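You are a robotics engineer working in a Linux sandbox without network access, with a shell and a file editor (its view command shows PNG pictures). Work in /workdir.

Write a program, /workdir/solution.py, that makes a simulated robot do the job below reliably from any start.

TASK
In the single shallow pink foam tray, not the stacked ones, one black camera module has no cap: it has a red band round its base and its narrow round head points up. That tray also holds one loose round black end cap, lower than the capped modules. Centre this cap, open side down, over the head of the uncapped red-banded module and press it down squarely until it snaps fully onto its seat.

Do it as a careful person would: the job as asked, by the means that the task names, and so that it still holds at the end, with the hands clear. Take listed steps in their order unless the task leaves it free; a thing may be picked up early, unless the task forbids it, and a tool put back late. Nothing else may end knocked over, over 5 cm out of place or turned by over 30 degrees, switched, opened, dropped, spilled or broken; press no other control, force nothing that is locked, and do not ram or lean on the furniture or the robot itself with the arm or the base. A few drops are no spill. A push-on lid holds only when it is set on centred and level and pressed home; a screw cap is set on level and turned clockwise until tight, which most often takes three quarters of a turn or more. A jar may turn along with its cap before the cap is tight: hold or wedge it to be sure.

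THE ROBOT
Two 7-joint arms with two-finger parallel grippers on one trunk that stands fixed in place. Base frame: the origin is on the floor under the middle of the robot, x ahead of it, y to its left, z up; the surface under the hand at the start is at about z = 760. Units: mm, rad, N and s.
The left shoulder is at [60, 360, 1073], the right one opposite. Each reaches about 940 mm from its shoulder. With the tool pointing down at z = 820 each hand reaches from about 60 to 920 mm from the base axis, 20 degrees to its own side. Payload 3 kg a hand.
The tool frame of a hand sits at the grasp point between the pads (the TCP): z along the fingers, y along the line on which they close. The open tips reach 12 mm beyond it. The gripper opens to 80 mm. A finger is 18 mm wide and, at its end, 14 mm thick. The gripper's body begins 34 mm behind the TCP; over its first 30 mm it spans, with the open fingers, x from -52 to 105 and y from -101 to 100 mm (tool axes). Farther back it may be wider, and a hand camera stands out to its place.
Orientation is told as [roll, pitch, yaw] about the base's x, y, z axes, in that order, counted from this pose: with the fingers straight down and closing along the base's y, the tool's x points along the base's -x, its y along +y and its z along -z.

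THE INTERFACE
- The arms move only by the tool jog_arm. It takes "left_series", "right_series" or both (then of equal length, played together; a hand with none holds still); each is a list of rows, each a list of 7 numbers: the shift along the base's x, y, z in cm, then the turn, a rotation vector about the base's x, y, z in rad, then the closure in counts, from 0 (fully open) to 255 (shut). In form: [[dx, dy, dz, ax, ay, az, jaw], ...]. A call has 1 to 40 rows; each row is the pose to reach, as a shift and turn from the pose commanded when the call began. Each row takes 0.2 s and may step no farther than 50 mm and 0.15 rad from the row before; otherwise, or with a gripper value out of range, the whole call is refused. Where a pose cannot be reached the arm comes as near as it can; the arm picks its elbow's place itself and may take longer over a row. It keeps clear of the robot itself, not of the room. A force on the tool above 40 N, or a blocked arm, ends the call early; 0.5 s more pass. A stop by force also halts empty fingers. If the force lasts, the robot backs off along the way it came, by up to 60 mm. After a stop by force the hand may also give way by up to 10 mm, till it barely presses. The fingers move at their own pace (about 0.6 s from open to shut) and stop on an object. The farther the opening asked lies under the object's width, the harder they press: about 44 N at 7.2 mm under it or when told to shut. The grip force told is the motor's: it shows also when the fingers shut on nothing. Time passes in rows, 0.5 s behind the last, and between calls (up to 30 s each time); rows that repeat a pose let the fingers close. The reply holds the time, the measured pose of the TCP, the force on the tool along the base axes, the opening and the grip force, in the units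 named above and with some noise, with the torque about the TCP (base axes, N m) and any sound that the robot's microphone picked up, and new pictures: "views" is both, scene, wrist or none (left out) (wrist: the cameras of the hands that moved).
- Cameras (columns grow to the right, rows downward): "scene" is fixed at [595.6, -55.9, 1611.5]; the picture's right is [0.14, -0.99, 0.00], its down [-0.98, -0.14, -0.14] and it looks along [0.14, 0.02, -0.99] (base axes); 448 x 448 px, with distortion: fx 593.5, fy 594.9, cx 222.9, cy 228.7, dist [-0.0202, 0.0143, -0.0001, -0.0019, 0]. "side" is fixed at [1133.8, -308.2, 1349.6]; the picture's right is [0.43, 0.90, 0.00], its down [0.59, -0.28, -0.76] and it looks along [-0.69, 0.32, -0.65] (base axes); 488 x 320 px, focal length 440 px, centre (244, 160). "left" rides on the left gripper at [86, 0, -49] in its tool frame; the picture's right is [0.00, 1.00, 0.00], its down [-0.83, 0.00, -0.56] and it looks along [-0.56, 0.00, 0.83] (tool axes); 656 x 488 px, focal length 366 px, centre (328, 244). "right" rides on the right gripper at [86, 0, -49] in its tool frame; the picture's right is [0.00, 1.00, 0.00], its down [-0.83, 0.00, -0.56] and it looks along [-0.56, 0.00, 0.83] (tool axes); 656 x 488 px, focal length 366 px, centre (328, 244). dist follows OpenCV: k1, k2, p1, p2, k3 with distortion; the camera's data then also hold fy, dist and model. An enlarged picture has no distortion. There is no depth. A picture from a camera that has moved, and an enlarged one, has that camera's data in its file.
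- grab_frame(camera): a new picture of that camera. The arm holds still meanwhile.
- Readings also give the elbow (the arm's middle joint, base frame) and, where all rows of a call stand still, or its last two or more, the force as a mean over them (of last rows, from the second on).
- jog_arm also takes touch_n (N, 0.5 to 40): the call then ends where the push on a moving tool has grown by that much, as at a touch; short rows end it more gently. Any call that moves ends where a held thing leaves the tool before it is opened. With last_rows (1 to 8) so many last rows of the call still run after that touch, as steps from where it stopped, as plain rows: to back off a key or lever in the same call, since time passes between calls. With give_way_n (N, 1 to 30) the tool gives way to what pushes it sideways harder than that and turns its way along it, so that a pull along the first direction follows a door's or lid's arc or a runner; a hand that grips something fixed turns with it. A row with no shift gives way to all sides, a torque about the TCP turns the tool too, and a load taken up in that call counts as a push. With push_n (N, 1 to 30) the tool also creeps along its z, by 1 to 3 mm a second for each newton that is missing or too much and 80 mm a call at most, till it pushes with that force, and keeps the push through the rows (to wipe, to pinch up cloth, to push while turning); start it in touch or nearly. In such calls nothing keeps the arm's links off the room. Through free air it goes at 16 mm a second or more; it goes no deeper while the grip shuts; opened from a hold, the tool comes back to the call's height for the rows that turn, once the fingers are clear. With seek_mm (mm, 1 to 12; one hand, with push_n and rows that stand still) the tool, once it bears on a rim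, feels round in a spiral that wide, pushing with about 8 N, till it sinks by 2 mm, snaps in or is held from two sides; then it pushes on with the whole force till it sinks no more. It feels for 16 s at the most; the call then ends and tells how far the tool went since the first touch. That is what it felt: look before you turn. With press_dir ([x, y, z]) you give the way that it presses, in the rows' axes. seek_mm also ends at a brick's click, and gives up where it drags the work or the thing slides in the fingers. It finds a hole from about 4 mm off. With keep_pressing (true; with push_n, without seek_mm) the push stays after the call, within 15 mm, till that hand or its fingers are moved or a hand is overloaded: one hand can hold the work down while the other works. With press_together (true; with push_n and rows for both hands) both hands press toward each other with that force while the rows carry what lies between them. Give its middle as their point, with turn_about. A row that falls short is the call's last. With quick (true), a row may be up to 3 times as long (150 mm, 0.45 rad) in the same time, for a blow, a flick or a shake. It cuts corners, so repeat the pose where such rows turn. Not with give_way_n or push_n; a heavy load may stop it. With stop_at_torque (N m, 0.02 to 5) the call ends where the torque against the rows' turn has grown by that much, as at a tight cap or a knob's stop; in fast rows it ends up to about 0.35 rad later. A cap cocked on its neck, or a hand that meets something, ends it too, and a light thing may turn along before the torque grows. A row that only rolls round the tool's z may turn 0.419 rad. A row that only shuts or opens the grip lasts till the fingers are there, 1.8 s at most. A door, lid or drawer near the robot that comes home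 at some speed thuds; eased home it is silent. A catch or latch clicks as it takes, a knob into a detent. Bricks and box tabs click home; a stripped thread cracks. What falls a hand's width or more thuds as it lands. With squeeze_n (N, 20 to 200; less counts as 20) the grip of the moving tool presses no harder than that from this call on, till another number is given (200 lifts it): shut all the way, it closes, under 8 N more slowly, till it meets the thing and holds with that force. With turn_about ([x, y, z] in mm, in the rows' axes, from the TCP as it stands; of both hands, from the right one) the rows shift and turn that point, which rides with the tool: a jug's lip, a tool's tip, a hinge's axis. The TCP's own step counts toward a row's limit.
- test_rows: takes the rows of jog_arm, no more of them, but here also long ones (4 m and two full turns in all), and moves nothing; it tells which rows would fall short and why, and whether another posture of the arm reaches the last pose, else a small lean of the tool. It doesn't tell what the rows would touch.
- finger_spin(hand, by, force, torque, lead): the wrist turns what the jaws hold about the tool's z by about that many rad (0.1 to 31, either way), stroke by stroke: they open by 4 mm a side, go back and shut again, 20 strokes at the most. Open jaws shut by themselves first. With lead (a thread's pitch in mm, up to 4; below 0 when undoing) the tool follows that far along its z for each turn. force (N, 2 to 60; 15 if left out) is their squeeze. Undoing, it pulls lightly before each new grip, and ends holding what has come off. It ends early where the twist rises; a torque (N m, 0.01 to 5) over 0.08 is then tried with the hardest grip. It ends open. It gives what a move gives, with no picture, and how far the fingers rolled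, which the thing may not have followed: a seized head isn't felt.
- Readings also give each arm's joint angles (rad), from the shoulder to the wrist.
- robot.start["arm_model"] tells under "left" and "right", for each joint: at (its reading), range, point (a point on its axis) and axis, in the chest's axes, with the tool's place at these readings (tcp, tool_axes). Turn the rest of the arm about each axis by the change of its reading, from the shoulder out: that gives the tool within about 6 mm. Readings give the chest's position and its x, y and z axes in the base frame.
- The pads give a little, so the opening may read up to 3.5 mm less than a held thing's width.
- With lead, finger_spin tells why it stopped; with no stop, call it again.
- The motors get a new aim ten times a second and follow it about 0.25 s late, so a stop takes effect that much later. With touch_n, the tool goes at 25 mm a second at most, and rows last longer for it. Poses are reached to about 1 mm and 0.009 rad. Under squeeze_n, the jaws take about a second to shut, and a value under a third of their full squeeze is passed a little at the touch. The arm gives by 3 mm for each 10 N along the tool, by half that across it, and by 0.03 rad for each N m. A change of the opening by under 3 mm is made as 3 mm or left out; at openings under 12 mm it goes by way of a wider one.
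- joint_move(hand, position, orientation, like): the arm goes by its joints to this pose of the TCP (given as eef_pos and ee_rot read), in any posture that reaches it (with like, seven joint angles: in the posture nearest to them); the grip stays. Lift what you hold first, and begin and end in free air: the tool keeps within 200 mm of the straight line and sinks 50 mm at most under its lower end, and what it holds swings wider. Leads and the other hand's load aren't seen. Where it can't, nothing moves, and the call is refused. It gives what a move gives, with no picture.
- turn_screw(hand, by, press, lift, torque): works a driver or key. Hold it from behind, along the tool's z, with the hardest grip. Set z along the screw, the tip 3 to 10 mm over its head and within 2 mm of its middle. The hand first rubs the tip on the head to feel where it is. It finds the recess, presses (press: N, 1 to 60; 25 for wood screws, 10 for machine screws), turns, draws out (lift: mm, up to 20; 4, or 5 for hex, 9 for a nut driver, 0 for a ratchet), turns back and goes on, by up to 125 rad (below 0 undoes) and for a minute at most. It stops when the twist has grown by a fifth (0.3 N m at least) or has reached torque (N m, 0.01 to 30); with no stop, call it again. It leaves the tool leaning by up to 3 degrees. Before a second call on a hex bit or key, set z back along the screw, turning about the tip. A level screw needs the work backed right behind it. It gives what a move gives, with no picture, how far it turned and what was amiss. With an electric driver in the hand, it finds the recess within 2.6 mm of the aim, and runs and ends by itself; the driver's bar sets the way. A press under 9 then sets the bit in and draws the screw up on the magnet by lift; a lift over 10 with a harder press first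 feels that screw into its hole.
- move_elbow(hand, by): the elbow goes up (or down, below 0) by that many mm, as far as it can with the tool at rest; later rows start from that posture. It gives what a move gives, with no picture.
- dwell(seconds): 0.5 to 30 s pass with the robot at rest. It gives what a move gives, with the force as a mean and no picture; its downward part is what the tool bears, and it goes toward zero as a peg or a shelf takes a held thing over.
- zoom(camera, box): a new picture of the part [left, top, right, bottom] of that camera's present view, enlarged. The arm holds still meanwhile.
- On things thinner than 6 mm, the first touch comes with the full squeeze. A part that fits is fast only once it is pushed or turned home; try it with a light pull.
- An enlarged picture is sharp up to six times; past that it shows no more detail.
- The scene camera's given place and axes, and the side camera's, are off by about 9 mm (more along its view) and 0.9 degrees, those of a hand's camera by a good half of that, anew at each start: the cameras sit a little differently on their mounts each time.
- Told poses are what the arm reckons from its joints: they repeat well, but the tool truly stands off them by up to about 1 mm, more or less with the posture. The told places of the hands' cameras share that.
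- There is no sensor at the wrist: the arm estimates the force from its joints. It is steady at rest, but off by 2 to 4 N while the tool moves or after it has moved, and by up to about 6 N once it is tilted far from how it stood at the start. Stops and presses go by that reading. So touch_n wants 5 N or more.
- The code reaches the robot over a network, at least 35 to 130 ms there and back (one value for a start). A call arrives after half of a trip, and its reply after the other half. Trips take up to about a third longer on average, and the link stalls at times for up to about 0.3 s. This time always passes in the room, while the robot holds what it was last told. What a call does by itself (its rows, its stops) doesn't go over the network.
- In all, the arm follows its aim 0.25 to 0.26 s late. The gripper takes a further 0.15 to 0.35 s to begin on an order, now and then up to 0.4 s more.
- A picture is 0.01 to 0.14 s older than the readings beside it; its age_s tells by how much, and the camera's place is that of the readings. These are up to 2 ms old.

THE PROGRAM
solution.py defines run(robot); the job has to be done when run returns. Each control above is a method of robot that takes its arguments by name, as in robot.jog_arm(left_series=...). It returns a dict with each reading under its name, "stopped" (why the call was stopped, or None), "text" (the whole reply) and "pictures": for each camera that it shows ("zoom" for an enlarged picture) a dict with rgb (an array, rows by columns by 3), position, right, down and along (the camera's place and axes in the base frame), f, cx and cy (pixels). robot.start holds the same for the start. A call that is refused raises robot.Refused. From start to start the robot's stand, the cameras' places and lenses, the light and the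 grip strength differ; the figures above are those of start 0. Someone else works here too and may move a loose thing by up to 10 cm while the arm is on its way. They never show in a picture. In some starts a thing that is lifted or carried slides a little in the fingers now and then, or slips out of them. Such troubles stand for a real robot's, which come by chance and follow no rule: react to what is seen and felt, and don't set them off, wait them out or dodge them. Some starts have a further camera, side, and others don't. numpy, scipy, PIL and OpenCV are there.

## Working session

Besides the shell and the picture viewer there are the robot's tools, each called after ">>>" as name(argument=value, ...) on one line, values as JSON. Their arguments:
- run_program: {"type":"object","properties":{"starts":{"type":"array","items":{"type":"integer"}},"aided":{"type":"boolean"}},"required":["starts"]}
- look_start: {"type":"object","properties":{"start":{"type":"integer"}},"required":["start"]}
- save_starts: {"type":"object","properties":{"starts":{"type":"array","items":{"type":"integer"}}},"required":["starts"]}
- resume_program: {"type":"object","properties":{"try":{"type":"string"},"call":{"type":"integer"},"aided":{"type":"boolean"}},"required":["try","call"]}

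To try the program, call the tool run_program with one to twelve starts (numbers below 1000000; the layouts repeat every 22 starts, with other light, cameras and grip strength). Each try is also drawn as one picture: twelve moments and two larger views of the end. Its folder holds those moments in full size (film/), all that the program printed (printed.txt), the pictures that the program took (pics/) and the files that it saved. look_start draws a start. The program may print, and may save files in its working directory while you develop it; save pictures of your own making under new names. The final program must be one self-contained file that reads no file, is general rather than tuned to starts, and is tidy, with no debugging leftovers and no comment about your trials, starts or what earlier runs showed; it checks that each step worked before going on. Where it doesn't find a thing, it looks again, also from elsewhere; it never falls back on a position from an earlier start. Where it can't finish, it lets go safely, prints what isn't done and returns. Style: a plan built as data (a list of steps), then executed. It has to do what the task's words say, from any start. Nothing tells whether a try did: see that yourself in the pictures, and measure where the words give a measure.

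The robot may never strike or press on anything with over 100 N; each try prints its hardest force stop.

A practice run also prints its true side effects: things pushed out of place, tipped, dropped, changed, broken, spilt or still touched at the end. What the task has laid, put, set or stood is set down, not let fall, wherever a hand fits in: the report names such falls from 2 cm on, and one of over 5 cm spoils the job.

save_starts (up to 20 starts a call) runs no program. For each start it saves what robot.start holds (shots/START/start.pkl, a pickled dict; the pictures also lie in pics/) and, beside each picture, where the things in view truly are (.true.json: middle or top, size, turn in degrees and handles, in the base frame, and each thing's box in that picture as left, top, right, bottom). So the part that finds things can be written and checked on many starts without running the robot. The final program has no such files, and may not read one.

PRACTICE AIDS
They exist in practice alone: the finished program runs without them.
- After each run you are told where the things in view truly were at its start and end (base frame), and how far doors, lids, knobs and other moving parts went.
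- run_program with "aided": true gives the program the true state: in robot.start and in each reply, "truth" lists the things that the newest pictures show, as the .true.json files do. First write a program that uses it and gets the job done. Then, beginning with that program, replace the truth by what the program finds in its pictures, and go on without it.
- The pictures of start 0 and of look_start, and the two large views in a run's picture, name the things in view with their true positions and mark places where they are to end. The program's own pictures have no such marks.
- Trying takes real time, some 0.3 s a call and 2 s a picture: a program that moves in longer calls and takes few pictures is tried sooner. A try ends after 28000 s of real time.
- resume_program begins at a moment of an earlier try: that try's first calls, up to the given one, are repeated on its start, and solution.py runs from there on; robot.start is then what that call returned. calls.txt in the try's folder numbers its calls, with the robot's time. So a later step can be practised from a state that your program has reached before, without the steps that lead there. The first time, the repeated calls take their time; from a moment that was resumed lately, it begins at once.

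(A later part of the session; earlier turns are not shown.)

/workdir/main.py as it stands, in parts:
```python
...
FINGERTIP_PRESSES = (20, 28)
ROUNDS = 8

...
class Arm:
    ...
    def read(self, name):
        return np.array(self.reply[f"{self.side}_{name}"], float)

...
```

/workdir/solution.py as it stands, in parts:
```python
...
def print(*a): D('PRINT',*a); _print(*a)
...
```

```bash
cd /workdir && sed -i 's/^ROUNDS = 8/ROUNDS = 10/' main.py && awk 'length>108' main.py; python -m pyflakes main.py 2>&1 | head; python - <<'E'
import re,ast
s=open('main.py').read(); t=ast.parse(s)
names=[n.name for n in ast.walk(t) if isinstance(n,(ast.FunctionDef,ast.ClassDef))]+[x.id for n in t.body if isinstance(n,ast.Assign) for x in ast.walk(n.targets[0]) if isinstance(x,ast.Name)]
print('unused:',[n for n in names if len(re.findall(r'\b'+n+r'\b',s))<2])
E
diff dev/main_v4.py main.py; cp main.py dev/main_v5.py; cp main.py solution.py
```

```text
python3.13: No module named pyflakes
unused: ['run']
31c31
< RIM_WIDTH = 20.0
---
> RIM_WIDTH = 16.0
42c42
< ROUNDS = 8
---
> ROUNDS = 10
521a522
>     DISC = np.vstack([radius * ahead(np.arange(12) * np.pi / 6) for radius in (0, 9, 18)])
553a555,558
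>     def is_free(self, foot):
>         """Whether there is bare floor for a cap at this foot, and a little around it."""
>         return self.clear(foot + self.DISC, foot[2])
> 
565c570
<         self.arm = self.idle = self.camera = self.look_points = self.map = self.grip = None
---
>         self.arm = self.idle = self.camera = self.first_guess = self.map = self.grip = None
607,608c612
<         sweep = [np.array([x, -y * self.arm.inward, FLOOR_GUESS]) for x, y in SWEEP]
<         self.look_points = [np.mean(spots, axis=0)] + sweep
---
>         self.first_guess = np.mean(spots, axis=0)
638a643,648
>     def looks(self):
>         """Points to look at, with the hand's yaw: the likeliest also from the side, past the tray's rim."""
>         likeliest = (self.cap + self.module) / 2 if self.index else self.first_guess
>         sweep = [((x, -y * self.arm.inward), 0.0) for x, y in SWEEP]
>         return [(likeliest, 0.0), (likeliest, self.arm.inward * np.pi / 2), *sweep]
> 
641,643c651,652
<         known = [(self.cap + self.module) / 2] if self.index else []
<         for point in known + self.look_points:
<             stand = at_height(point, LOOK_HEIGHT) - [110, 40 * arm.inward, 0]
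---
>         for point, yaw in self.looks():
>             stand = at_height(point, LOOK_HEIGHT) - 110 * ahead(yaw) - [0, 40 * arm.inward, 0]
648c657
<             arm.stand_upright(stand, yaw=0.0)
---
>             arm.stand_upright(stand, yaw)
781a791,796
>     def way_round(self, heading):
>         """Stops that lead round the module toward its near side, as far as there is free floor."""
>         side = np.sign((self.held_foot - self.module) @ ahead(heading + np.pi / 2))
>         beside, *further = self.module - STAND_OFF * ahead(heading - side * np.radians([90, 60, 0]))
>         return [stop for stop in further if self.map.is_free(stop)] or [beside]
> 
783c798
<         """Go round the module to its near side, from where the camera sees past the cap."""
---
>         """Stop short of the module, where the camera sees it past the cap."""
788,790c803,804
<             side = np.sign((self.held_foot - self.module) @ ahead(grip.heading + np.pi / 2))
<             for angle in (side * np.pi / 3, 0.0):
<                 self.carry_to(self.module + CARRY * UP - STAND_OFF * ahead(grip.heading - angle), grip)
---
>             for stop in self.way_round(grip.heading):
>                 self.carry_to(stop + CARRY * UP, grip)
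798a813,819
>     def check_hold(self):
>         """A cap that has slid is set down and taken anew, lest it fall onto the module."""
>         lifted = self.held
>         self.see_held_cap()
>         if np.linalg.norm(self.held - lifted) > 2:
>             raise Setback("the cap has slid in the fingers")
> 
811d831
<         self.see_held_cap()
889c909
<         disc = np.vstack([radius * ahead(np.arange(12) * np.pi / 6) for radius in (0, 9, 18)])
---
>         around = 9 * ahead(np.arange(4) * np.pi / 2)
892c912
<             if apart(spot, self.module) > 55 and self.map.clear(spot + disc, spot[2]):
---
>             if apart(spot, self.module) > 55 and self.map.is_free(spot):
894c914
<                 if grip and all(self.first_grip(spot + aside, leans) for aside in disc[12:24:3]):
---
>                 if grip and all(self.first_grip(spot + aside, leans) for aside in around):
939a960
>     Step("confirm the hold on the cap", Job.check_hold, Job.cap_is_off),
```

>>> run_program(starts=[200,201,202,203,204,205,206,207,208,209,210,211])

```text
start 200: the program ran to its end; ended at 111 s after 77 calls; force stops 0; side effects: none; picture: runs/037_start200/film.png
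truly, at the start (base frame, mm): red-banded reject module middle [790.0, -50.0, 778.0], turned -90.0 degrees; round cap middle [757.0, -201.0, 785.0], turned 80.0 degrees; round cap middle [764.0, -166.0, 785.0], turned -150.0 degrees; camera module middle [757.0, -201.0, 778.0], turned 80.0 degrees; camera module middle [764.0, -166.0, 778.0], turned -150.0 degrees; round cap middle [789.0, -203.0, 785.0], turned -140.0 degrees; camera module middle [789.0, -203.0, 778.0], turned -140.0 degrees; round cap middle [798.0, -158.0, 785.0], turned -145.0 degrees; camera module middle [798.0, -158.0, 778.0], turned -145.0 degrees; foam channel tray middle [959.0, 442.0, 953.0], turned -88.0 degrees; foam stacking tray middle [960.0, 427.0, 918.0], turned -90.0 degrees; camera module middle [878.0, -286.0, 823.0], turned -97.0 degrees; camera module middle [878.0, -319.0, 823.0], turned -81.0 degrees; round cap middle [800.0, 40.0, 774.0], turned -90.0 degrees; foam stacking tray middle [964.0, 424.0, 872.0], turned -91.0 degrees; camera module middle [877.0, -353.0, 823.0], turned -88.0 degrees
truly, at the end (base frame, mm): red-banded reject module middle [790.0, -52.0, 778.0], turned -88.0 degrees; round cap middle [790.0, -51.0, 785.0], turned -29.0 degrees; round cap middle [798.0, -158.0, 785.0], turned -145.0 degrees; round cap middle [764.0, -166.0, 785.0], turned -150.0 degrees; camera module middle [798.0, -158.0, 778.0], turned -145.0 degrees; camera module middle [764.0, -166.0, 778.0], turned -150.0 degrees; round cap middle [757.0, -201.0, 785.0], turned 80.0 degrees; round cap middle [789.0, -203.0, 785.0], turned -140.0 degrees; camera module middle [757.0, -201.0, 778.0], turned 80.0 degrees; camera module middle [789.0, -203.0, 778.0], turned -140.0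 degrees; foam work tray middle [931.0, -51.0, 774.0], turned -90.0 degrees; camera module middle [878.0, -286.0, 823.0], turned -97.0 degrees; camera module middle [912.0, -286.0, 823.0], turned -93.0 degrees; camera module middle [878.0, -319.0, 823.0], turned -81.0 degrees; camera module middle [945.0, -286.0, 823.0], turned -93.0 degrees; camera module middle [911.0, -319.0, 823.0], turned -90.0 degrees
could not carry the cap to the module: a move was stopped (stopped in row 6 (left hand): the held thing left the tool; the commanded pose is now the measured one)
cap +0.0 mm over its seat, tilted 0.3 degrees, snap heard
done: the cap is snapped onto the red-banded module

start 201: the program ran to its end; ended at 72 s after 59 calls; force stops 0; side effects: none; picture: runs/037_start201/film.png
truly, at the start (base frame, mm): red-banded reject module middle [790.0, -100.0, 778.0], turned -90.0 degrees; round cap middle [757.0, -251.0, 785.0], turned 80.0 degrees; round cap middle [764.0, -216.0, 785.0], turned -150.0 degrees; camera module middle [757.0, -251.0, 778.0], turned 80.0 degrees; round cap middle [789.0, -253.0, 785.0], turned -140.0 degrees; camera module middle [764.0, -216.0, 778.0], turned -150.0 degrees; camera module middle [789.0, -253.0, 778.0], turned -140.0 degrees; round cap middle [798.0, -208.0, 785.0], turned -145.0 degrees; camera module middle [798.0, -208.0, 778.0], turned -145.0 degrees; camera module middle [878.0, -336.0, 823.0], turned -97.0 degrees; camera module middle [878.0, -369.0, 823.0], turned -81.0 degrees; camera module middle [877.0, -403.0, 823.0], turned -88.0 degrees; camera module middle [912.0, -336.0, 823.0], turned -93.0 degrees; camera module middle [911.0, -369.0, 823.0], turned -90.0 degrees; camera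 module middle [876.0, -436.0, 823.0], turned -84.0 degrees; camera module middle [910.0, -404.0, 823.0], turned -90.0 degrees
truly, at the end (base frame, mm): red-banded reject module middle [791.0, -100.0, 778.0], turned -90.0 degrees; round cap middle [791.0, -100.0, 785.0], turned -96.0 degrees; round cap middle [764.0, -216.0, 785.0], turned -150.0 degrees; round cap middle [798.0, -208.0, 785.0], turned -145.0 degrees; camera module middle [764.0, -216.0, 778.0], turned -150.0 degrees; camera module middle [798.0, -208.0, 778.0], turned -145.0 degrees; round cap middle [757.0, -251.0, 785.0], turned 80.0 degrees; round cap middle [789.0, -253.0, 785.0], turned -140.0 degrees; camera module middle [757.0, -251.0, 778.0], turned 80.0 degrees; camera module middle [789.0, -253.0, 778.0], turned -140.0 degrees; foam work tray middle [931.0, -101.0, 774.0], turned -90.0 degrees; camera module middle [878.0, -336.0, 823.0], turned -97.0 degrees; camera module middle [912.0, -336.0, 823.0], turned -93.0 degrees; camera module middle [878.0, -369.0, 823.0], turned -81.0 degrees; camera module middle [945.0, -336.0, 823.0], turned -93.0 degrees; camera module middle [911.0, -369.0, 823.0], turned -90.0 degrees
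cap +0.1 mm over its seat, tilted 0.5 degrees, snap heard
done: the cap is snapped onto the red-banded module

start 202: the program ran to its end; ended at 85 s after 67 calls; force stops 0; side effects: none; picture: runs/037_start202/film.png
truly, at the start (base frame, mm): red-banded reject module middle [740.0, -50.0, 778.0], turned -90.0 degrees; round cap middle [707.0, -201.0, 785.0], turned 80.0 degrees; camera module middle [707.0, -201.0, 778.0], turned 80.0 degrees; camera module middle [827.0, -353.0, 823.0], turned -88.0 degrees; camera module middle [828.0, -319.0, 823.0], turned -81.0 degrees; round cap middle [739.0, -203.0, 785.0], turned -140.0 degrees; round cap middle [750.0, 40.0, 774.0], turned -90.0 degrees; camera module middle [828.0, -286.0, 823.0], turned -97.0 degrees; camera module middle [826.0, -386.0, 823.0], turned -84.0 degrees; camera module middle [739.0, -203.0, 778.0], turned -140.0 degrees; round cap middle [714.0, -166.0, 785.0], turned -150.0 degrees; camera module middle [827.0, -420.0, 823.0], turned -87.0 degrees; camera module middle [714.0, -166.0, 778.0], turned -150.0 degrees; camera module middle [826.0, -454.0, 823.0], turned -93.0 degrees; camera module middle [861.0, -319.0, 823.0], turned -90.0 degrees; camera module middle [860.0, -354.0, 823.0], turned -90.0 degrees
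truly, at the end (base frame, mm): red-banded reject module middle [742.0, -52.0, 778.0], turned -90.0 degrees; round cap middle [742.0, -52.0, 785.0], turned -96.0 degrees; round cap middle [748.0, -158.0, 785.0], turned -145.0 degrees; round cap middle [714.0, -166.0, 785.0], turned -150.0 degrees; camera module middle [748.0, -158.0, 778.0], turned -145.0 degrees; camera module middle [714.0, -166.0, 778.0], turned -150.0 degrees; round cap middle [707.0, -201.0, 785.0], turned 80.0 degrees; round cap middle [739.0, -203.0, 785.0], turned -140.0 degrees; camera module middle [707.0, -201.0, 778.0], turned 80.0 degrees; camera module middle [739.0, -203.0, 778.0], turned -140.0 degrees; foam work tray middle [881.0, -51.0, 774.0], turned -90.0 degrees; camera module middle [828.0, -286.0, 823.0], turned -97.0 degrees; camera module middle [862.0, -286.0, 823.0], turned -93.0 degrees; camera module middle [828.0, -319.0, 823.0], turned -81.0 degrees; camera module middle [895.0, -286.0, 823.0], turned -93.0 degrees; camera module middle [861.0, -319.0, 823.0], turned -90.0 degrees
cap -0.3 mm over its seat, tilted 0.7 degrees, snap heard
done: the cap is snapped onto the red-banded module

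start 203: the program ran to its end; ended at 68 s after 48 calls; force stops 0; side effects: none; picture: runs/037_start203/film.png
truly, at the start (base frame, mm): red-banded reject module middle [790.0, -50.0, 778.0], turned -90.0 degrees; round cap middle [800.0, 40.0, 774.0], turned -90.0 degrees; round cap middle [951.0, 273.0, 965.0], turned 128.0 degrees; round cap middle [950.0, 301.0, 965.0], turned 139.0 degrees; round cap middle [978.0, 273.0, 965.0], turned 140.0 degrees; round cap middle [977.0, 301.0, 965.0], turned 161.0 degrees; round cap middle [757.0, -201.0, 785.0], turned 80.0 degrees; round cap middle [976.0, 329.0, 965.0], turned -144.0 degrees; camera module middle [757.0, -201.0, 778.0], turned 80.0 degrees; round cap middle [764.0, -166.0, 785.0], turned -150.0 degrees; camera module middle [764.0, -166.0, 778.0], turned -150.0 degrees; round cap middle [789.0, -203.0, 785.0], turned -140.0 degrees; camera module middle [789.0, -203.0, 778.0], turned -140.0 degrees; round cap middle [798.0, -158.0, 785.0], turned -145.0 degrees; round cap middle [1025.0, 275.0, 965.0], turned -165.0 degrees; camera module middle [798.0, -158.0, 778.0], turned -145.0 degrees
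truly, at the end (base frame, mm): red-banded reject module middle [792.0, -51.0, 778.0], turned -90.0 degrees; round cap middle [792.0, -51.0, 785.0], turned -96.0 degrees; round cap middle [798.0, -158.0, 785.0], turned -145.0 degrees; round cap middle [764.0, -166.0, 785.0], turned -150.0 degrees; camera module middle [798.0, -158.0, 778.0], turned -145.0 degrees; camera module middle [764.0, -166.0, 778.0], turned -150.0 degrees; round cap middle [757.0, -201.0, 785.0], turned 80.0 degrees; round cap middle [789.0, -203.0, 785.0], turned -140.0 degrees; camera module middle [757.0, -201.0, 778.0], turned 80.0 degrees; camera module middle [789.0, -203.0, 778.0], turned -140.0 degrees; foam work tray middle [931.0, -51.0, 774.0], turned -90.0 degrees; camera module middle [878.0, -286.0, 823.0], turned -97.0 degrees; camera module middle [912.0, -286.0, 823.0], turned -93.0 degrees; camera module middle [878.0, -319.0, 823.0], turned -81.0 degrees; camera module middle [945.0, -286.0, 823.0], turned -93.0 degrees; camera module middle [911.0, -319.0, 823.0], turned -90.0 degrees
cap -0.0 mm over its seat, tilted 0.1 degrees, snap heard
done: the cap is snapped onto the red-banded module

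start 204: the program ran to its end; ended at 62 s after 48 calls; force stops 0; side effects: none; picture: runs/037_start204/film.png
truly, at the start (base frame, mm): red-banded reject module middle [790.0, -100.0, 778.0], turned -90.0 degrees; round cap middle [757.0, -251.0, 785.0], turned 80.0 degrees; camera module middle [757.0, -251.0, 778.0], turned 80.0 degrees; round cap middle [764.0, -216.0, 785.0], turned -150.0 degrees; camera module middle [764.0, -216.0, 778.0], turned -150.0 degrees; round cap middle [950.0, 251.0, 965.0], turned 139.0 degrees; round cap middle [951.0, 223.0, 965.0], turned 128.0 degrees; round cap middle [789.0, -253.0, 785.0], turned -140.0 degrees; camera module middle [789.0, -253.0, 778.0], turned -140.0 degrees; round cap middle [798.0, -208.0, 785.0], turned -145.0 degrees; round cap middle [976.0, 279.0, 965.0], turned -144.0 degrees; round cap middle [977.0, 251.0, 965.0], turned 161.0 degrees; camera module middle [798.0, -208.0, 778.0], turned -145.0 degrees; round cap middle [978.0, 223.0, 965.0], turned 140.0 degrees; foam channel tray middle [959.0, 392.0, 953.0], turned -88.0 degrees; foam stacking tray middle [960.0, 377.0, 918.0], turned -90.0 degrees
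truly, at the end (base frame, mm): red-banded reject module middle [791.0, -99.0, 778.0], turned -90.0 degrees; round cap middle [791.0, -99.0, 785.0], turned -96.0 degrees; round cap middle [764.0, -216.0, 785.0], turned -150.0 degrees; round cap middle [798.0, -208.0, 785.0], turned -145.0 degrees; camera module middle [764.0, -216.0, 778.0], turned -150.0 degrees; camera module middle [798.0, -208.0, 778.0], turned -145.0 degrees; round cap middle [757.0, -251.0, 785.0], turned 80.0 degrees; round cap middle [789.0, -253.0, 785.0], turned -140.0 degrees; camera module middle [757.0, -251.0, 778.0], turned 80.0 degrees; camera module middle [789.0, -253.0, 778.0], turned -140.0 degrees; foam work tray middle [931.0, -101.0, 774.0], turned -90.0 degrees; camera module middle [878.0, -336.0, 823.0], turned -97.0 degrees; camera module middle [912.0, -336.0, 823.0], turned -93.0 degrees; camera module middle [878.0, -369.0, 823.0], turned -81.0 degrees; camera module middle [911.0, -369.0, 823.0], turned -90.0 degrees; camera module middle [877.0, -403.0, 823.0], turned -88.0 degrees
cap +0.3 mm over its seat, tilted 0.5 degrees, snap heard
done: the cap is snapped onto the red-banded module

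start 205: the program ran to its end; ended at 67 s after 50 calls; force stops 0; side effects: none; picture: runs/037_start205/film.png
truly, at the start (base frame, mm): red-banded reject module middle [740.0, -50.0, 778.0], turned -90.0 degrees; round cap middle [707.0, -201.0, 785.0], turned 80.0 degrees; camera module middle [707.0, -201.0, 778.0], turned 80.0 degrees; round cap middle [714.0, -166.0, 785.0], turned -150.0 degrees; camera module middle [714.0, -166.0, 778.0], turned -150.0 degrees; round cap middle [739.0, -203.0, 785.0], turned -140.0 degrees; camera module middle [739.0, -203.0, 778.0], turned -140.0 degrees; round cap middle [748.0, -158.0, 785.0], turned -145.0 degrees; camera module middle [748.0, -158.0, 778.0], turned -145.0 degrees; camera module middle [828.0, -286.0, 823.0], turned -97.0 degrees; camera module middle [828.0, -319.0, 823.0], turned -81.0 degrees; camera module middle [827.0, -353.0, 823.0], turned -88.0 degrees; camera module middle [826.0, -386.0, 823.0], turned -84.0 degrees; camera module middle [862.0, -286.0, 823.0], turned -93.0 degrees; camera module middle [827.0, -420.0, 823.0], turned -87.0 degrees; camera module middle [861.0, -319.0, 823.0], turned -90.0 degrees
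truly, at the end (base frame, mm): red-banded reject module middle [741.0, -49.0, 778.0], turned -90.0 degrees; round cap middle [741.0, -49.0, 785.0], turned -97.0 degrees; round cap middle [714.0, -166.0, 785.0], turned -150.0 degrees; round cap middle [748.0, -158.0, 785.0], turned -145.0 degrees; camera module middle [714.0, -166.0, 778.0], turned -150.0 degrees; camera module middle [748.0, -158.0, 778.0], turned -145.0 degrees; round cap middle [707.0, -201.0, 785.0], turned 80.0 degrees; round cap middle [739.0, -203.0, 785.0], turned -140.0 degrees; camera module middle [707.0, -201.0, 778.0], turned 80.0 degrees; camera module middle [739.0, -203.0, 778.0], turned -140.0 degrees; foam work tray middle [881.0, -51.0, 774.0], turned -90.0 degrees; camera module middle [828.0, -286.0, 823.0], turned -97.0 degrees; camera module middle [862.0, -286.0, 823.0], turned -93.0 degrees; camera module middle [828.0, -319.0, 823.0], turned -81.0 degrees; camera module middle [895.0, -286.0, 823.0], turned -93.0 degrees; camera module middle [861.0, -319.0, 823.0], turned -90.0 degrees
cap +0.3 mm over its seat, tilted 0.3 degrees, snap heard
done: the cap is snapped onto the red-banded module

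start 206: the program ran to its end; ended at 66 s after 48 calls; force stops 0; side effects: none; picture: runs/037_start206/film.png
truly, at the start (base frame, mm): red-banded reject module middle [790.0, -50.0, 778.0], turned -90.0 degrees; round cap middle [757.0, -201.0, 785.0], turned 80.0 degrees; round cap middle [764.0, -166.0, 785.0], turned -150.0 degrees; camera module middle [757.0, -201.0, 778.0], turned 80.0 degrees; camera module middle [764.0, -166.0, 778.0], turned -150.0 degrees; round cap middle [789.0, -203.0, 785.0], turned -140.0 degrees; round cap middle [798.0, -158.0, 785.0], turned -145.0 degrees; camera module middle [789.0, -203.0, 778.0], turned -140.0 degrees; round cap middle [800.0, 40.0, 774.0], turned -90.0 degrees; camera module middle [798.0, -158.0, 778.0], turned -145.0 degrees; camera module middle [878.0, -286.0, 823.0], turned -97.0 degrees; round cap middle [951.0, 273.0, 965.0], turned 128.0 degrees; camera module middle [951.0, 273.0, 958.0], turned 128.0 degrees; round cap middle [950.0, 301.0, 965.0], turned 139.0 degrees; camera module middle [878.0, -319.0, 823.0], turned -81.0 degrees; camera module middle [877.0, -353.0, 823.0], turned -88.0 degrees
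truly, at the end (base frame, mm): red-banded reject module middle [791.0, -51.0, 778.0], turned -90.0 degrees; round cap middle [791.0, -51.0, 785.0], turned -55.0 degrees; round cap middle [798.0, -158.0, 785.0], turned -145.0 degrees; round cap middle [764.0, -166.0, 785.0], turned -150.0 degrees; camera module middle [798.0, -158.0, 778.0], turned -145.0 degrees; camera module middle [764.0, -166.0, 778.0], turned -150.0 degrees; round cap middle [757.0, -201.0, 785.0], turned 80.0 degrees; round cap middle [789.0, -203.0, 785.0], turned -140.0 degrees; camera module middle [757.0, -201.0, 778.0], turned 80.0 degrees; camera module middle [789.0, -203.0, 778.0], turned -140.0 degrees; foam work tray middle [931.0, -51.0, 774.0], turned -90.0 degrees; camera module middle [878.0, -286.0, 823.0], turned -97.0 degrees; camera module middle [912.0, -286.0, 823.0], turned -93.0 degrees; camera module middle [878.0, -319.0, 823.0], turned -81.0 degrees; camera module middle [945.0, -286.0, 823.0], turned -93.0 degrees; camera module middle [911.0, -319.0, 823.0], turned -90.0 degrees
cap +0.1 mm over its seat, tilted 0.4 degrees, snap heard
done: the cap is snapped onto the red-banded module

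start 207: the program ran to its end; ended at 65 s after 52 calls; force stops 0; side effects: none; picture: runs/037_start207/film.png
truly, at the start (base frame, mm): red-banded reject module middle [740.0, -50.0, 778.0], turned -90.0 degrees; round cap middle [707.0, -201.0, 785.0], turned 80.0 degrees; round cap middle [714.0, -166.0, 785.0], turned -150.0 degrees; camera module middle [707.0, -201.0, 778.0], turned 80.0 degrees; camera module middle [714.0, -166.0, 778.0], turned -150.0 degrees; round cap middle [739.0, -203.0, 785.0], turned -140.0 degrees; round cap middle [748.0, -158.0, 785.0], turned -145.0 degrees; camera module middle [739.0, -203.0, 778.0], turned -140.0 degrees; camera module middle [748.0, -158.0, 778.0], turned -145.0 degrees; round cap middle [750.0, 40.0, 774.0], turned -90.0 degrees; camera module middle [828.0, -286.0, 823.0], turned -97.0 degrees; camera module middle [828.0, -319.0, 823.0], turned -81.0 degrees; camera module middle [862.0, -286.0, 823.0], turned -93.0 degrees; camera module middle [861.0, -319.0, 823.0], turned -90.0 degrees; foam channel tray middle [909.0, 442.0, 953.0], turned -88.0 degrees; foam stacking tray middle [910.0, 427.0, 918.0], turned -90.0 degrees
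truly, at the end (base frame, mm): red-banded reject module middle [741.0, -49.0, 778.0], turned -90.0 degrees; round cap middle [741.0, -49.0, 785.0], turned -96.0 degrees; round cap middle [714.0, -166.0, 785.0], turned -150.0 degrees; round cap middle [748.0, -158.0, 785.0], turned -145.0 degrees; camera module middle [714.0, -166.0, 778.0], turned -150.0 degrees; camera module middle [748.0, -158.0, 778.0], turned -145.0 degrees; round cap middle [707.0, -201.0, 785.0], turned 80.0 degrees; round cap middle [739.0, -203.0, 785.0], turned -140.0 degrees; camera module middle [707.0, -201.0, 778.0], turned 80.0 degrees; camera module middle [739.0, -203.0, 778.0], turned -140.0 degrees; foam work tray middle [881.0, -51.0, 774.0], turned -90.0 degrees; camera module middle [828.0, -286.0, 823.0], turned -97.0 degrees; camera module middle [862.0, -286.0, 823.0], turned -93.0 degrees; camera module middle [828.0, -319.0, 823.0], turned -81.0 degrees; camera module middle [895.0, -286.0, 823.0], turned -93.0 degrees; camera module middle [861.0, -319.0, 823.0], turned -90.0 degrees
cap +0.3 mm over its seat, tilted 0.3 degrees, snap heard
done: the cap is snapped onto the red-banded module

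start 208: the program ran to its end; ended at 168 s after 109 calls; force stops 0; side effects: none; picture: runs/037_start208/film.png
truly, at the start (base frame, mm): red-banded reject module middle [790.0, -50.0, 778.0], turned -90.0 degrees; round cap middle [757.0, -201.0, 785.0], turned 80.0 degrees; camera module middle [757.0, -201.0, 778.0], turned 80.0 degrees; round cap middle [764.0, -166.0, 785.0], turned -150.0 degrees; camera module middle [764.0, -166.0, 778.0], turned -150.0 degrees; round cap middle [789.0, -203.0, 785.0], turned -140.0 degrees; camera module middle [789.0, -203.0, 778.0], turned -140.0 degrees; round cap middle [798.0, -158.0, 785.0], turned -145.0 degrees; camera module middle [798.0, -158.0, 778.0], turned -145.0 degrees; camera module middle [878.0, -286.0, 823.0], turned -97.0 degrees; camera module middle [878.0, -319.0, 823.0], turned -81.0 degrees; camera module middle [877.0, -353.0, 823.0], turned -88.0 degrees; camera module middle [876.0, -386.0, 823.0], turned -84.0 degrees; camera module middle [877.0, -420.0, 823.0], turned -87.0 degrees; round cap middle [800.0, 40.0, 774.0], turned -90.0 degrees; camera module middle [912.0, -286.0, 823.0], turned -93.0 degrees
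truly, at the end (base frame, mm): red-banded reject module middle [793.0, -49.0, 778.0], turned -90.0 degrees; round cap middle [793.0, -49.0, 785.0], turned -75.0 degrees; round cap middle [798.0, -158.0, 785.0], turned -145.0 degrees; round cap middle [764.0, -166.0, 785.0], turned -150.0 degrees; camera module middle [798.0, -158.0, 778.0], turned -145.0 degrees; camera module middle [764.0, -166.0, 778.0], turned -150.0 degrees; round cap middle [757.0, -201.0, 785.0], turned 80.0 degrees; round cap middle [789.0, -203.0, 785.0], turned -140.0 degrees; camera module middle [757.0, -201.0, 778.0], turned 80.0 degrees; camera module middle [789.0, -203.0, 778.0], turned -140.0 degrees; foam work tray middle [931.0, -51.0, 774.0], turned -90.0 degrees; camera module middle [878.0, -286.0, 823.0], turned -97.0 degrees; camera module middle [912.0, -286.0, 823.0], turned -93.0 degrees; camera module middle [878.0, -319.0, 823.0], turned -81.0 degrees; camera module middle [945.0, -286.0, 823.0], turned -93.0 degrees; camera module middle [911.0, -319.0, 823.0], turned -90.0 degrees
could not lift the cap: a move was stopped (stopped in row 6 (left hand): the held thing left the tool; the commanded pose is now the measured one)
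could not confirm the hold on the cap: the cap has slid in the fingers
cap +0.0 mm over its seat, tilted 0.1 degrees, snap heard
done: the cap is snapped onto the red-banded module

start 209: the program ran to its end; ended at 80 s after 62 calls; force stops 0; side effects: none; picture: runs/037_start209/film.png
truly, at the start (base frame, mm): red-banded reject module middle [790.0, -50.0, 778.0], turned -90.0 degrees; round cap middle [757.0, -201.0, 785.0], turned 80.0 degrees; camera module middle [757.0, -201.0, 778.0], turned 80.0 degrees; round cap middle [764.0, -166.0, 785.0], turned -150.0 degrees; camera module middle [764.0, -166.0, 778.0], turned -150.0 degrees; round cap middle [789.0, -203.0, 785.0], turned -140.0 degrees; camera module middle [789.0, -203.0, 778.0], turned -140.0 degrees; round cap middle [798.0, -158.0, 785.0], turned -145.0 degrees; camera module middle [798.0, -158.0, 778.0], turned -145.0 degrees; camera module middle [878.0, -286.0, 823.0], turned -97.0 degrees; camera module middle [878.0, -319.0, 823.0], turned -81.0 degrees; camera module middle [877.0, -353.0, 823.0], turned -88.0 degrees; camera module middle [876.0, -386.0, 823.0], turned -84.0 degrees; camera module middle [912.0, -286.0, 823.0], turned -93.0 degrees; camera module middle [911.0, -319.0, 823.0], turned -90.0 degrees; camera module middle [877.0, -420.0, 823.0], turned -87.0 degrees
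truly, at the end (base frame, mm): red-banded reject module middle [792.0, -49.0, 778.0], turned -90.0 degrees; round cap middle [792.0, -49.0, 785.0], turned -95.0 degrees; round cap middle [764.0, -166.0, 785.0], turned -150.0 degrees; round cap middle [798.0, -158.0, 785.0], turned -145.0 degrees; camera module middle [764.0, -166.0, 778.0], turned -150.0 degrees; camera module middle [798.0, -158.0, 778.0], turned -145.0 degrees; round cap middle [757.0, -201.0, 785.0], turned 80.0 degrees; round cap middle [789.0, -203.0, 785.0], turned -140.0 degrees; camera module middle [757.0, -201.0, 778.0], turned 80.0 degrees; camera module middle [789.0, -203.0, 778.0], turned -140.0 degrees; foam work tray middle [931.0, -51.0, 774.0], turned -90.0 degrees; camera module middle [878.0, -286.0, 823.0], turned -97.0 degrees; camera module middle [912.0, -286.0, 823.0], turned -93.0 degrees; camera module middle [878.0, -319.0, 823.0], turned -81.0 degrees; camera module middle [945.0, -286.0, 823.0], turned -93.0 degrees; camera module middle [911.0, -319.0, 823.0], turned -90.0 degrees
cap +0.1 mm over its seat, tilted 0.2 degrees, snap heard
done: the cap is snapped onto the red-banded module

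start 210: the program ran to its end; ended at 79 s after 62 calls; force stops 0; side effects: none; picture: runs/037_start210/film.png
truly, at the start (base frame, mm): red-banded reject module middle [790.0, -50.0, 778.0], turned -90.0 degrees; round cap middle [757.0, -201.0, 785.0], turned 80.0 degrees; camera module middle [757.0, -201.0, 778.0], turned 80.0 degrees; round cap middle [764.0, -166.0, 785.0], turned -150.0 degrees; camera module middle [764.0, -166.0, 778.0], turned -150.0 degrees; round cap middle [789.0, -203.0, 785.0], turned -140.0 degrees; camera module middle [789.0, -203.0, 778.0], turned -140.0 degrees; round cap middle [798.0, -158.0, 785.0], turned -145.0 degrees; camera module middle [798.0, -158.0, 778.0], turned -145.0 degrees; round cap middle [800.0, 40.0, 774.0], turned -90.0 degrees; camera module middle [878.0, -286.0, 823.0], turned -97.0 degrees
truly, at the end (base frame, mm): red-banded reject module middle [791.0, -51.0, 778.0], turned -90.0 degrees; round cap middle [791.0, -51.0, 785.0], turned -96.0 degrees; round cap middle [798.0, -158.0, 785.0], turned -145.0 degrees; round cap middle [764.0, -166.0, 785.0], turned -150.0 degrees; camera module middle [798.0, -158.0, 778.0], turned -145.0 degrees; camera module middle [764.0, -166.0, 778.0], turned -150.0 degrees; round cap middle [757.0, -201.0, 785.0], turned 80.0 degrees; round cap middle [789.0, -203.0, 785.0], turned -140.0 degrees; camera module middle [757.0, -201.0, 778.0], turned 80.0 degrees; camera module middle [789.0, -203.0, 778.0], turned -140.0 degrees; foam work tray middle [931.0, -51.0, 774.0], turned -90.0 degrees; camera module middle [878.0, -286.0, 823.0], turned -97.0 degrees; camera module middle [912.0, -286.0, 823.0], turned -93.0 degrees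; camera module middle [878.0, -319.0, 823.0], turned -81.0 degrees; camera module middle [945.0, -286.0, 823.0], turned -93.0 degrees; camera module middle [911.0, -319.0, 823.0], turned -90.0 degrees
cap +0.0 mm over its seat, tilted 0.4 degrees, snap heard
done: the cap is snapped onto the red-banded module

start 211: the program ran to its end; ended at 66 s after 50 calls; force stops 0; side effects: none; picture: runs/037_start211/film.png
truly, at the start (base frame, mm): red-banded reject module middle [790.0, -50.0, 778.0], turned -90.0 degrees; round cap middle [757.0, -201.0, 785.0], turned 80.0 degrees; round cap middle [764.0, -166.0, 785.0], turned -150.0 degrees; camera module middle [757.0, -201.0, 778.0], turned 80.0 degrees; camera module middle [764.0, -166.0, 778.0], turned -150.0 degrees; round cap middle [789.0, -203.0, 785.0], turned -140.0 degrees; round cap middle [798.0, -158.0, 785.0], turned -145.0 degrees; camera module middle [789.0, -203.0, 778.0], turned -140.0 degrees; camera module middle [798.0, -158.0, 778.0], turned -145.0 degrees; round cap middle [800.0, 40.0, 774.0], turned -90.0 degrees
truly, at the end (base frame, mm): red-banded reject module middle [791.0, -51.0, 778.0], turned -90.0 degrees; round cap middle [791.0, -51.0, 785.0], turned -96.0 degrees; round cap middle [798.0, -158.0, 785.0], turned -145.0 degrees; round cap middle [764.0, -166.0, 785.0], turned -150.0 degrees; camera module middle [798.0, -158.0, 778.0], turned -145.0 degrees; camera module middle [764.0, -166.0, 778.0], turned -150.0 degrees; round cap middle [757.0, -201.0, 785.0], turned 80.0 degrees; round cap middle [789.0, -203.0, 785.0], turned -140.0 degrees; camera module middle [757.0, -201.0, 778.0], turned 80.0 degrees; camera module middle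 [789.0, -203.0, 778.0], turned -140.0 degrees; foam work tray middle [931.0, -51.0, 774.0], turned -90.0 degrees; camera module middle [878.0, -286.0, 823.0], turned -97.0 degrees; camera module middle [912.0, -286.0, 823.0], turned -93.0 degrees; camera module middle [878.0, -319.0, 823.0], turned -81.0 degrees; camera module middle [945.0, -286.0, 823.0], turned -93.0 degrees; camera module middle [911.0, -319.0, 823.0], turned -90.0 degrees
cap +0.1 mm over its seat, tilted 0.4 degrees, snap heard
done: the cap is snapped onto the red-banded module
```

View /workdir/runs/037_start208/film.png

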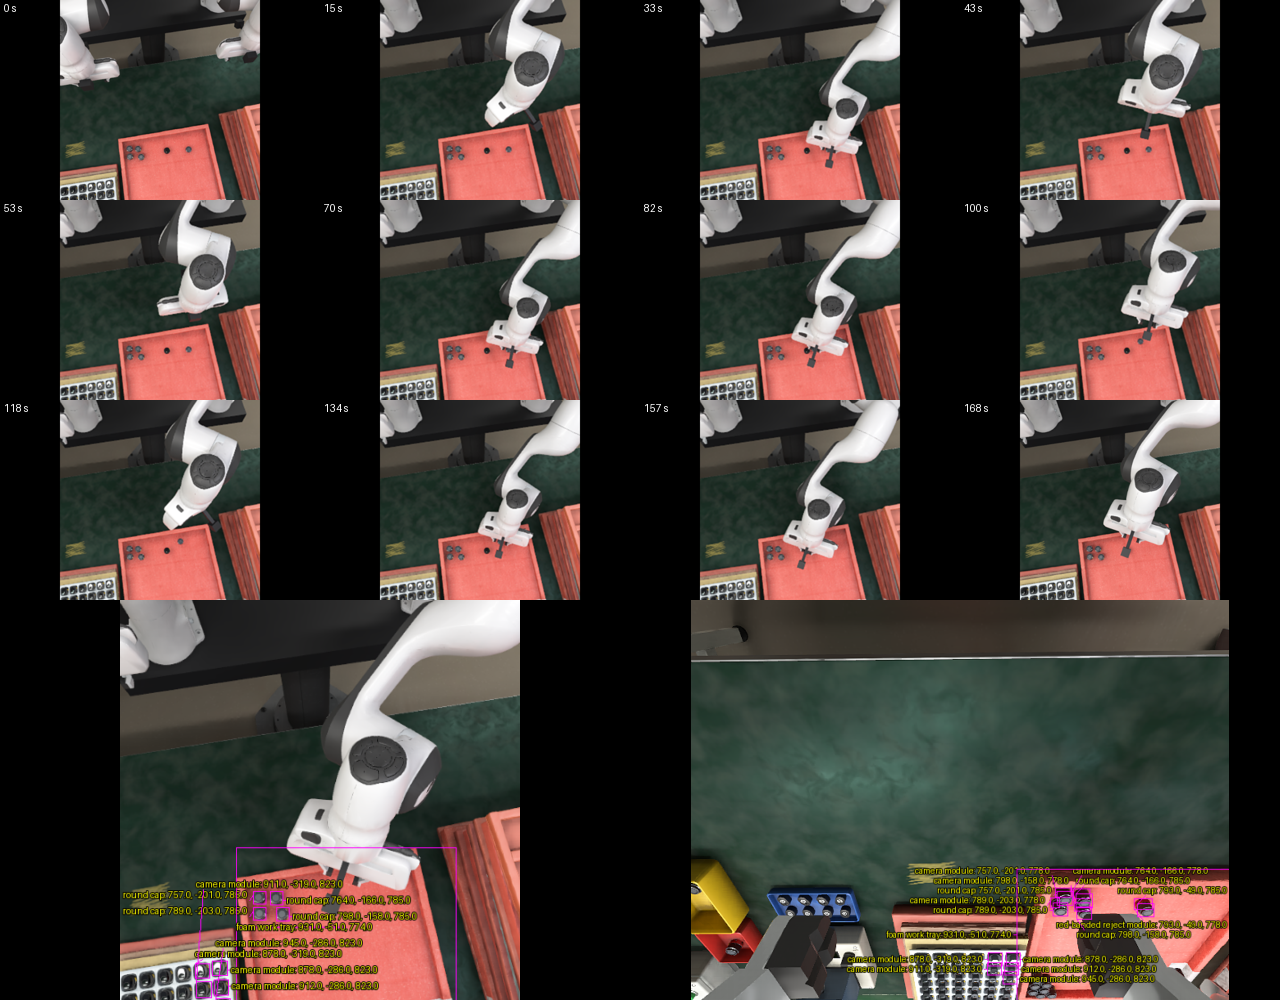

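```bash
cd /workdir && cmp main.py solution.py && cmp solution.py runs/037_start208/solution.py && echo same; grep -nE "open\(|pickle|truth|json|DEV|start [0-9]" solution.py; cat > /tmp/sheet.py <<'E'
import glob,cv2,numpy as np
ims=[]
for s in range(200,212):
    f=sorted(glob.glob(f'runs/037_start{s}/pics/*zoom*.png'))[-1]
    im=cv2.resize(cv2.imread(f),(328,244),interpolation=cv2.INTER_AREA); cv2.putText(im,str(s),(5,20),0,.7,(0,255,255),2); ims.append(im)
cv2.imwrite('dev/a.png',np.vstack([np.hstack(ims[i:i+4]) for i in range(0,12,4)]))
E
python /tmp/sheet.py
```

```text
same
```

View /workdir/dev/a.png

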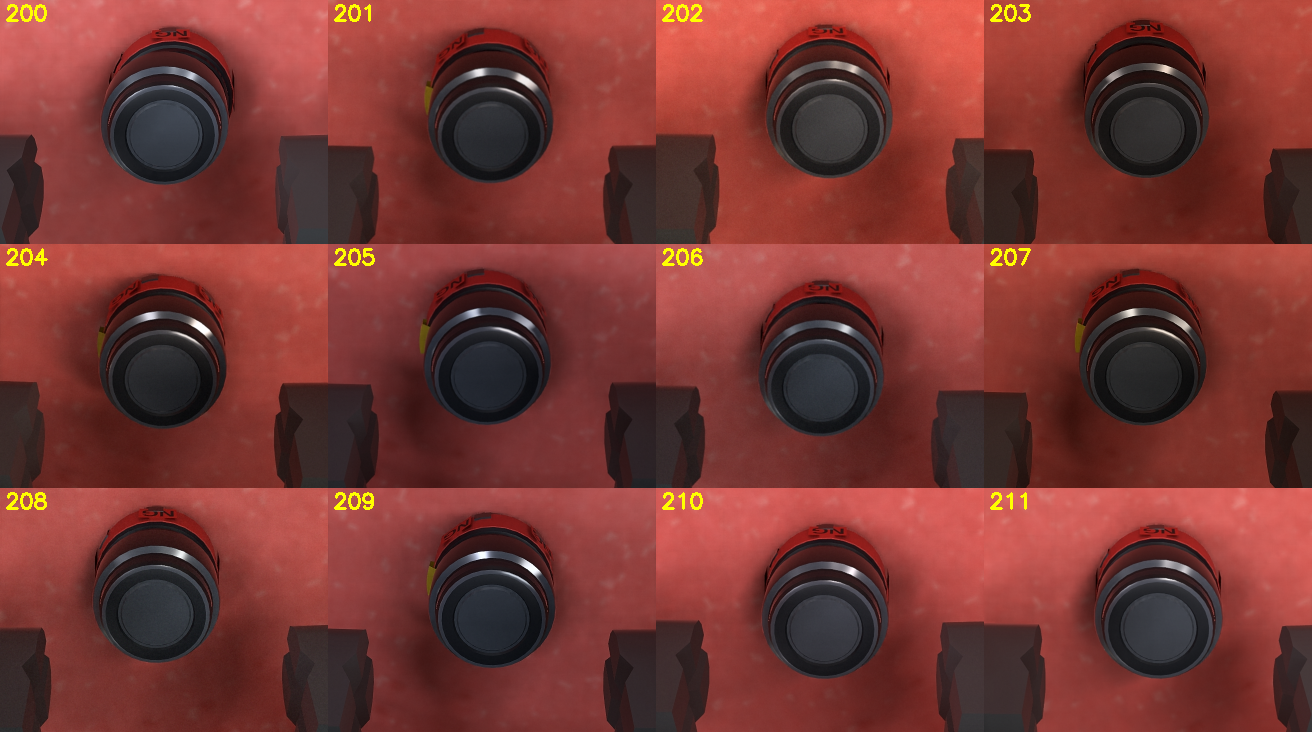

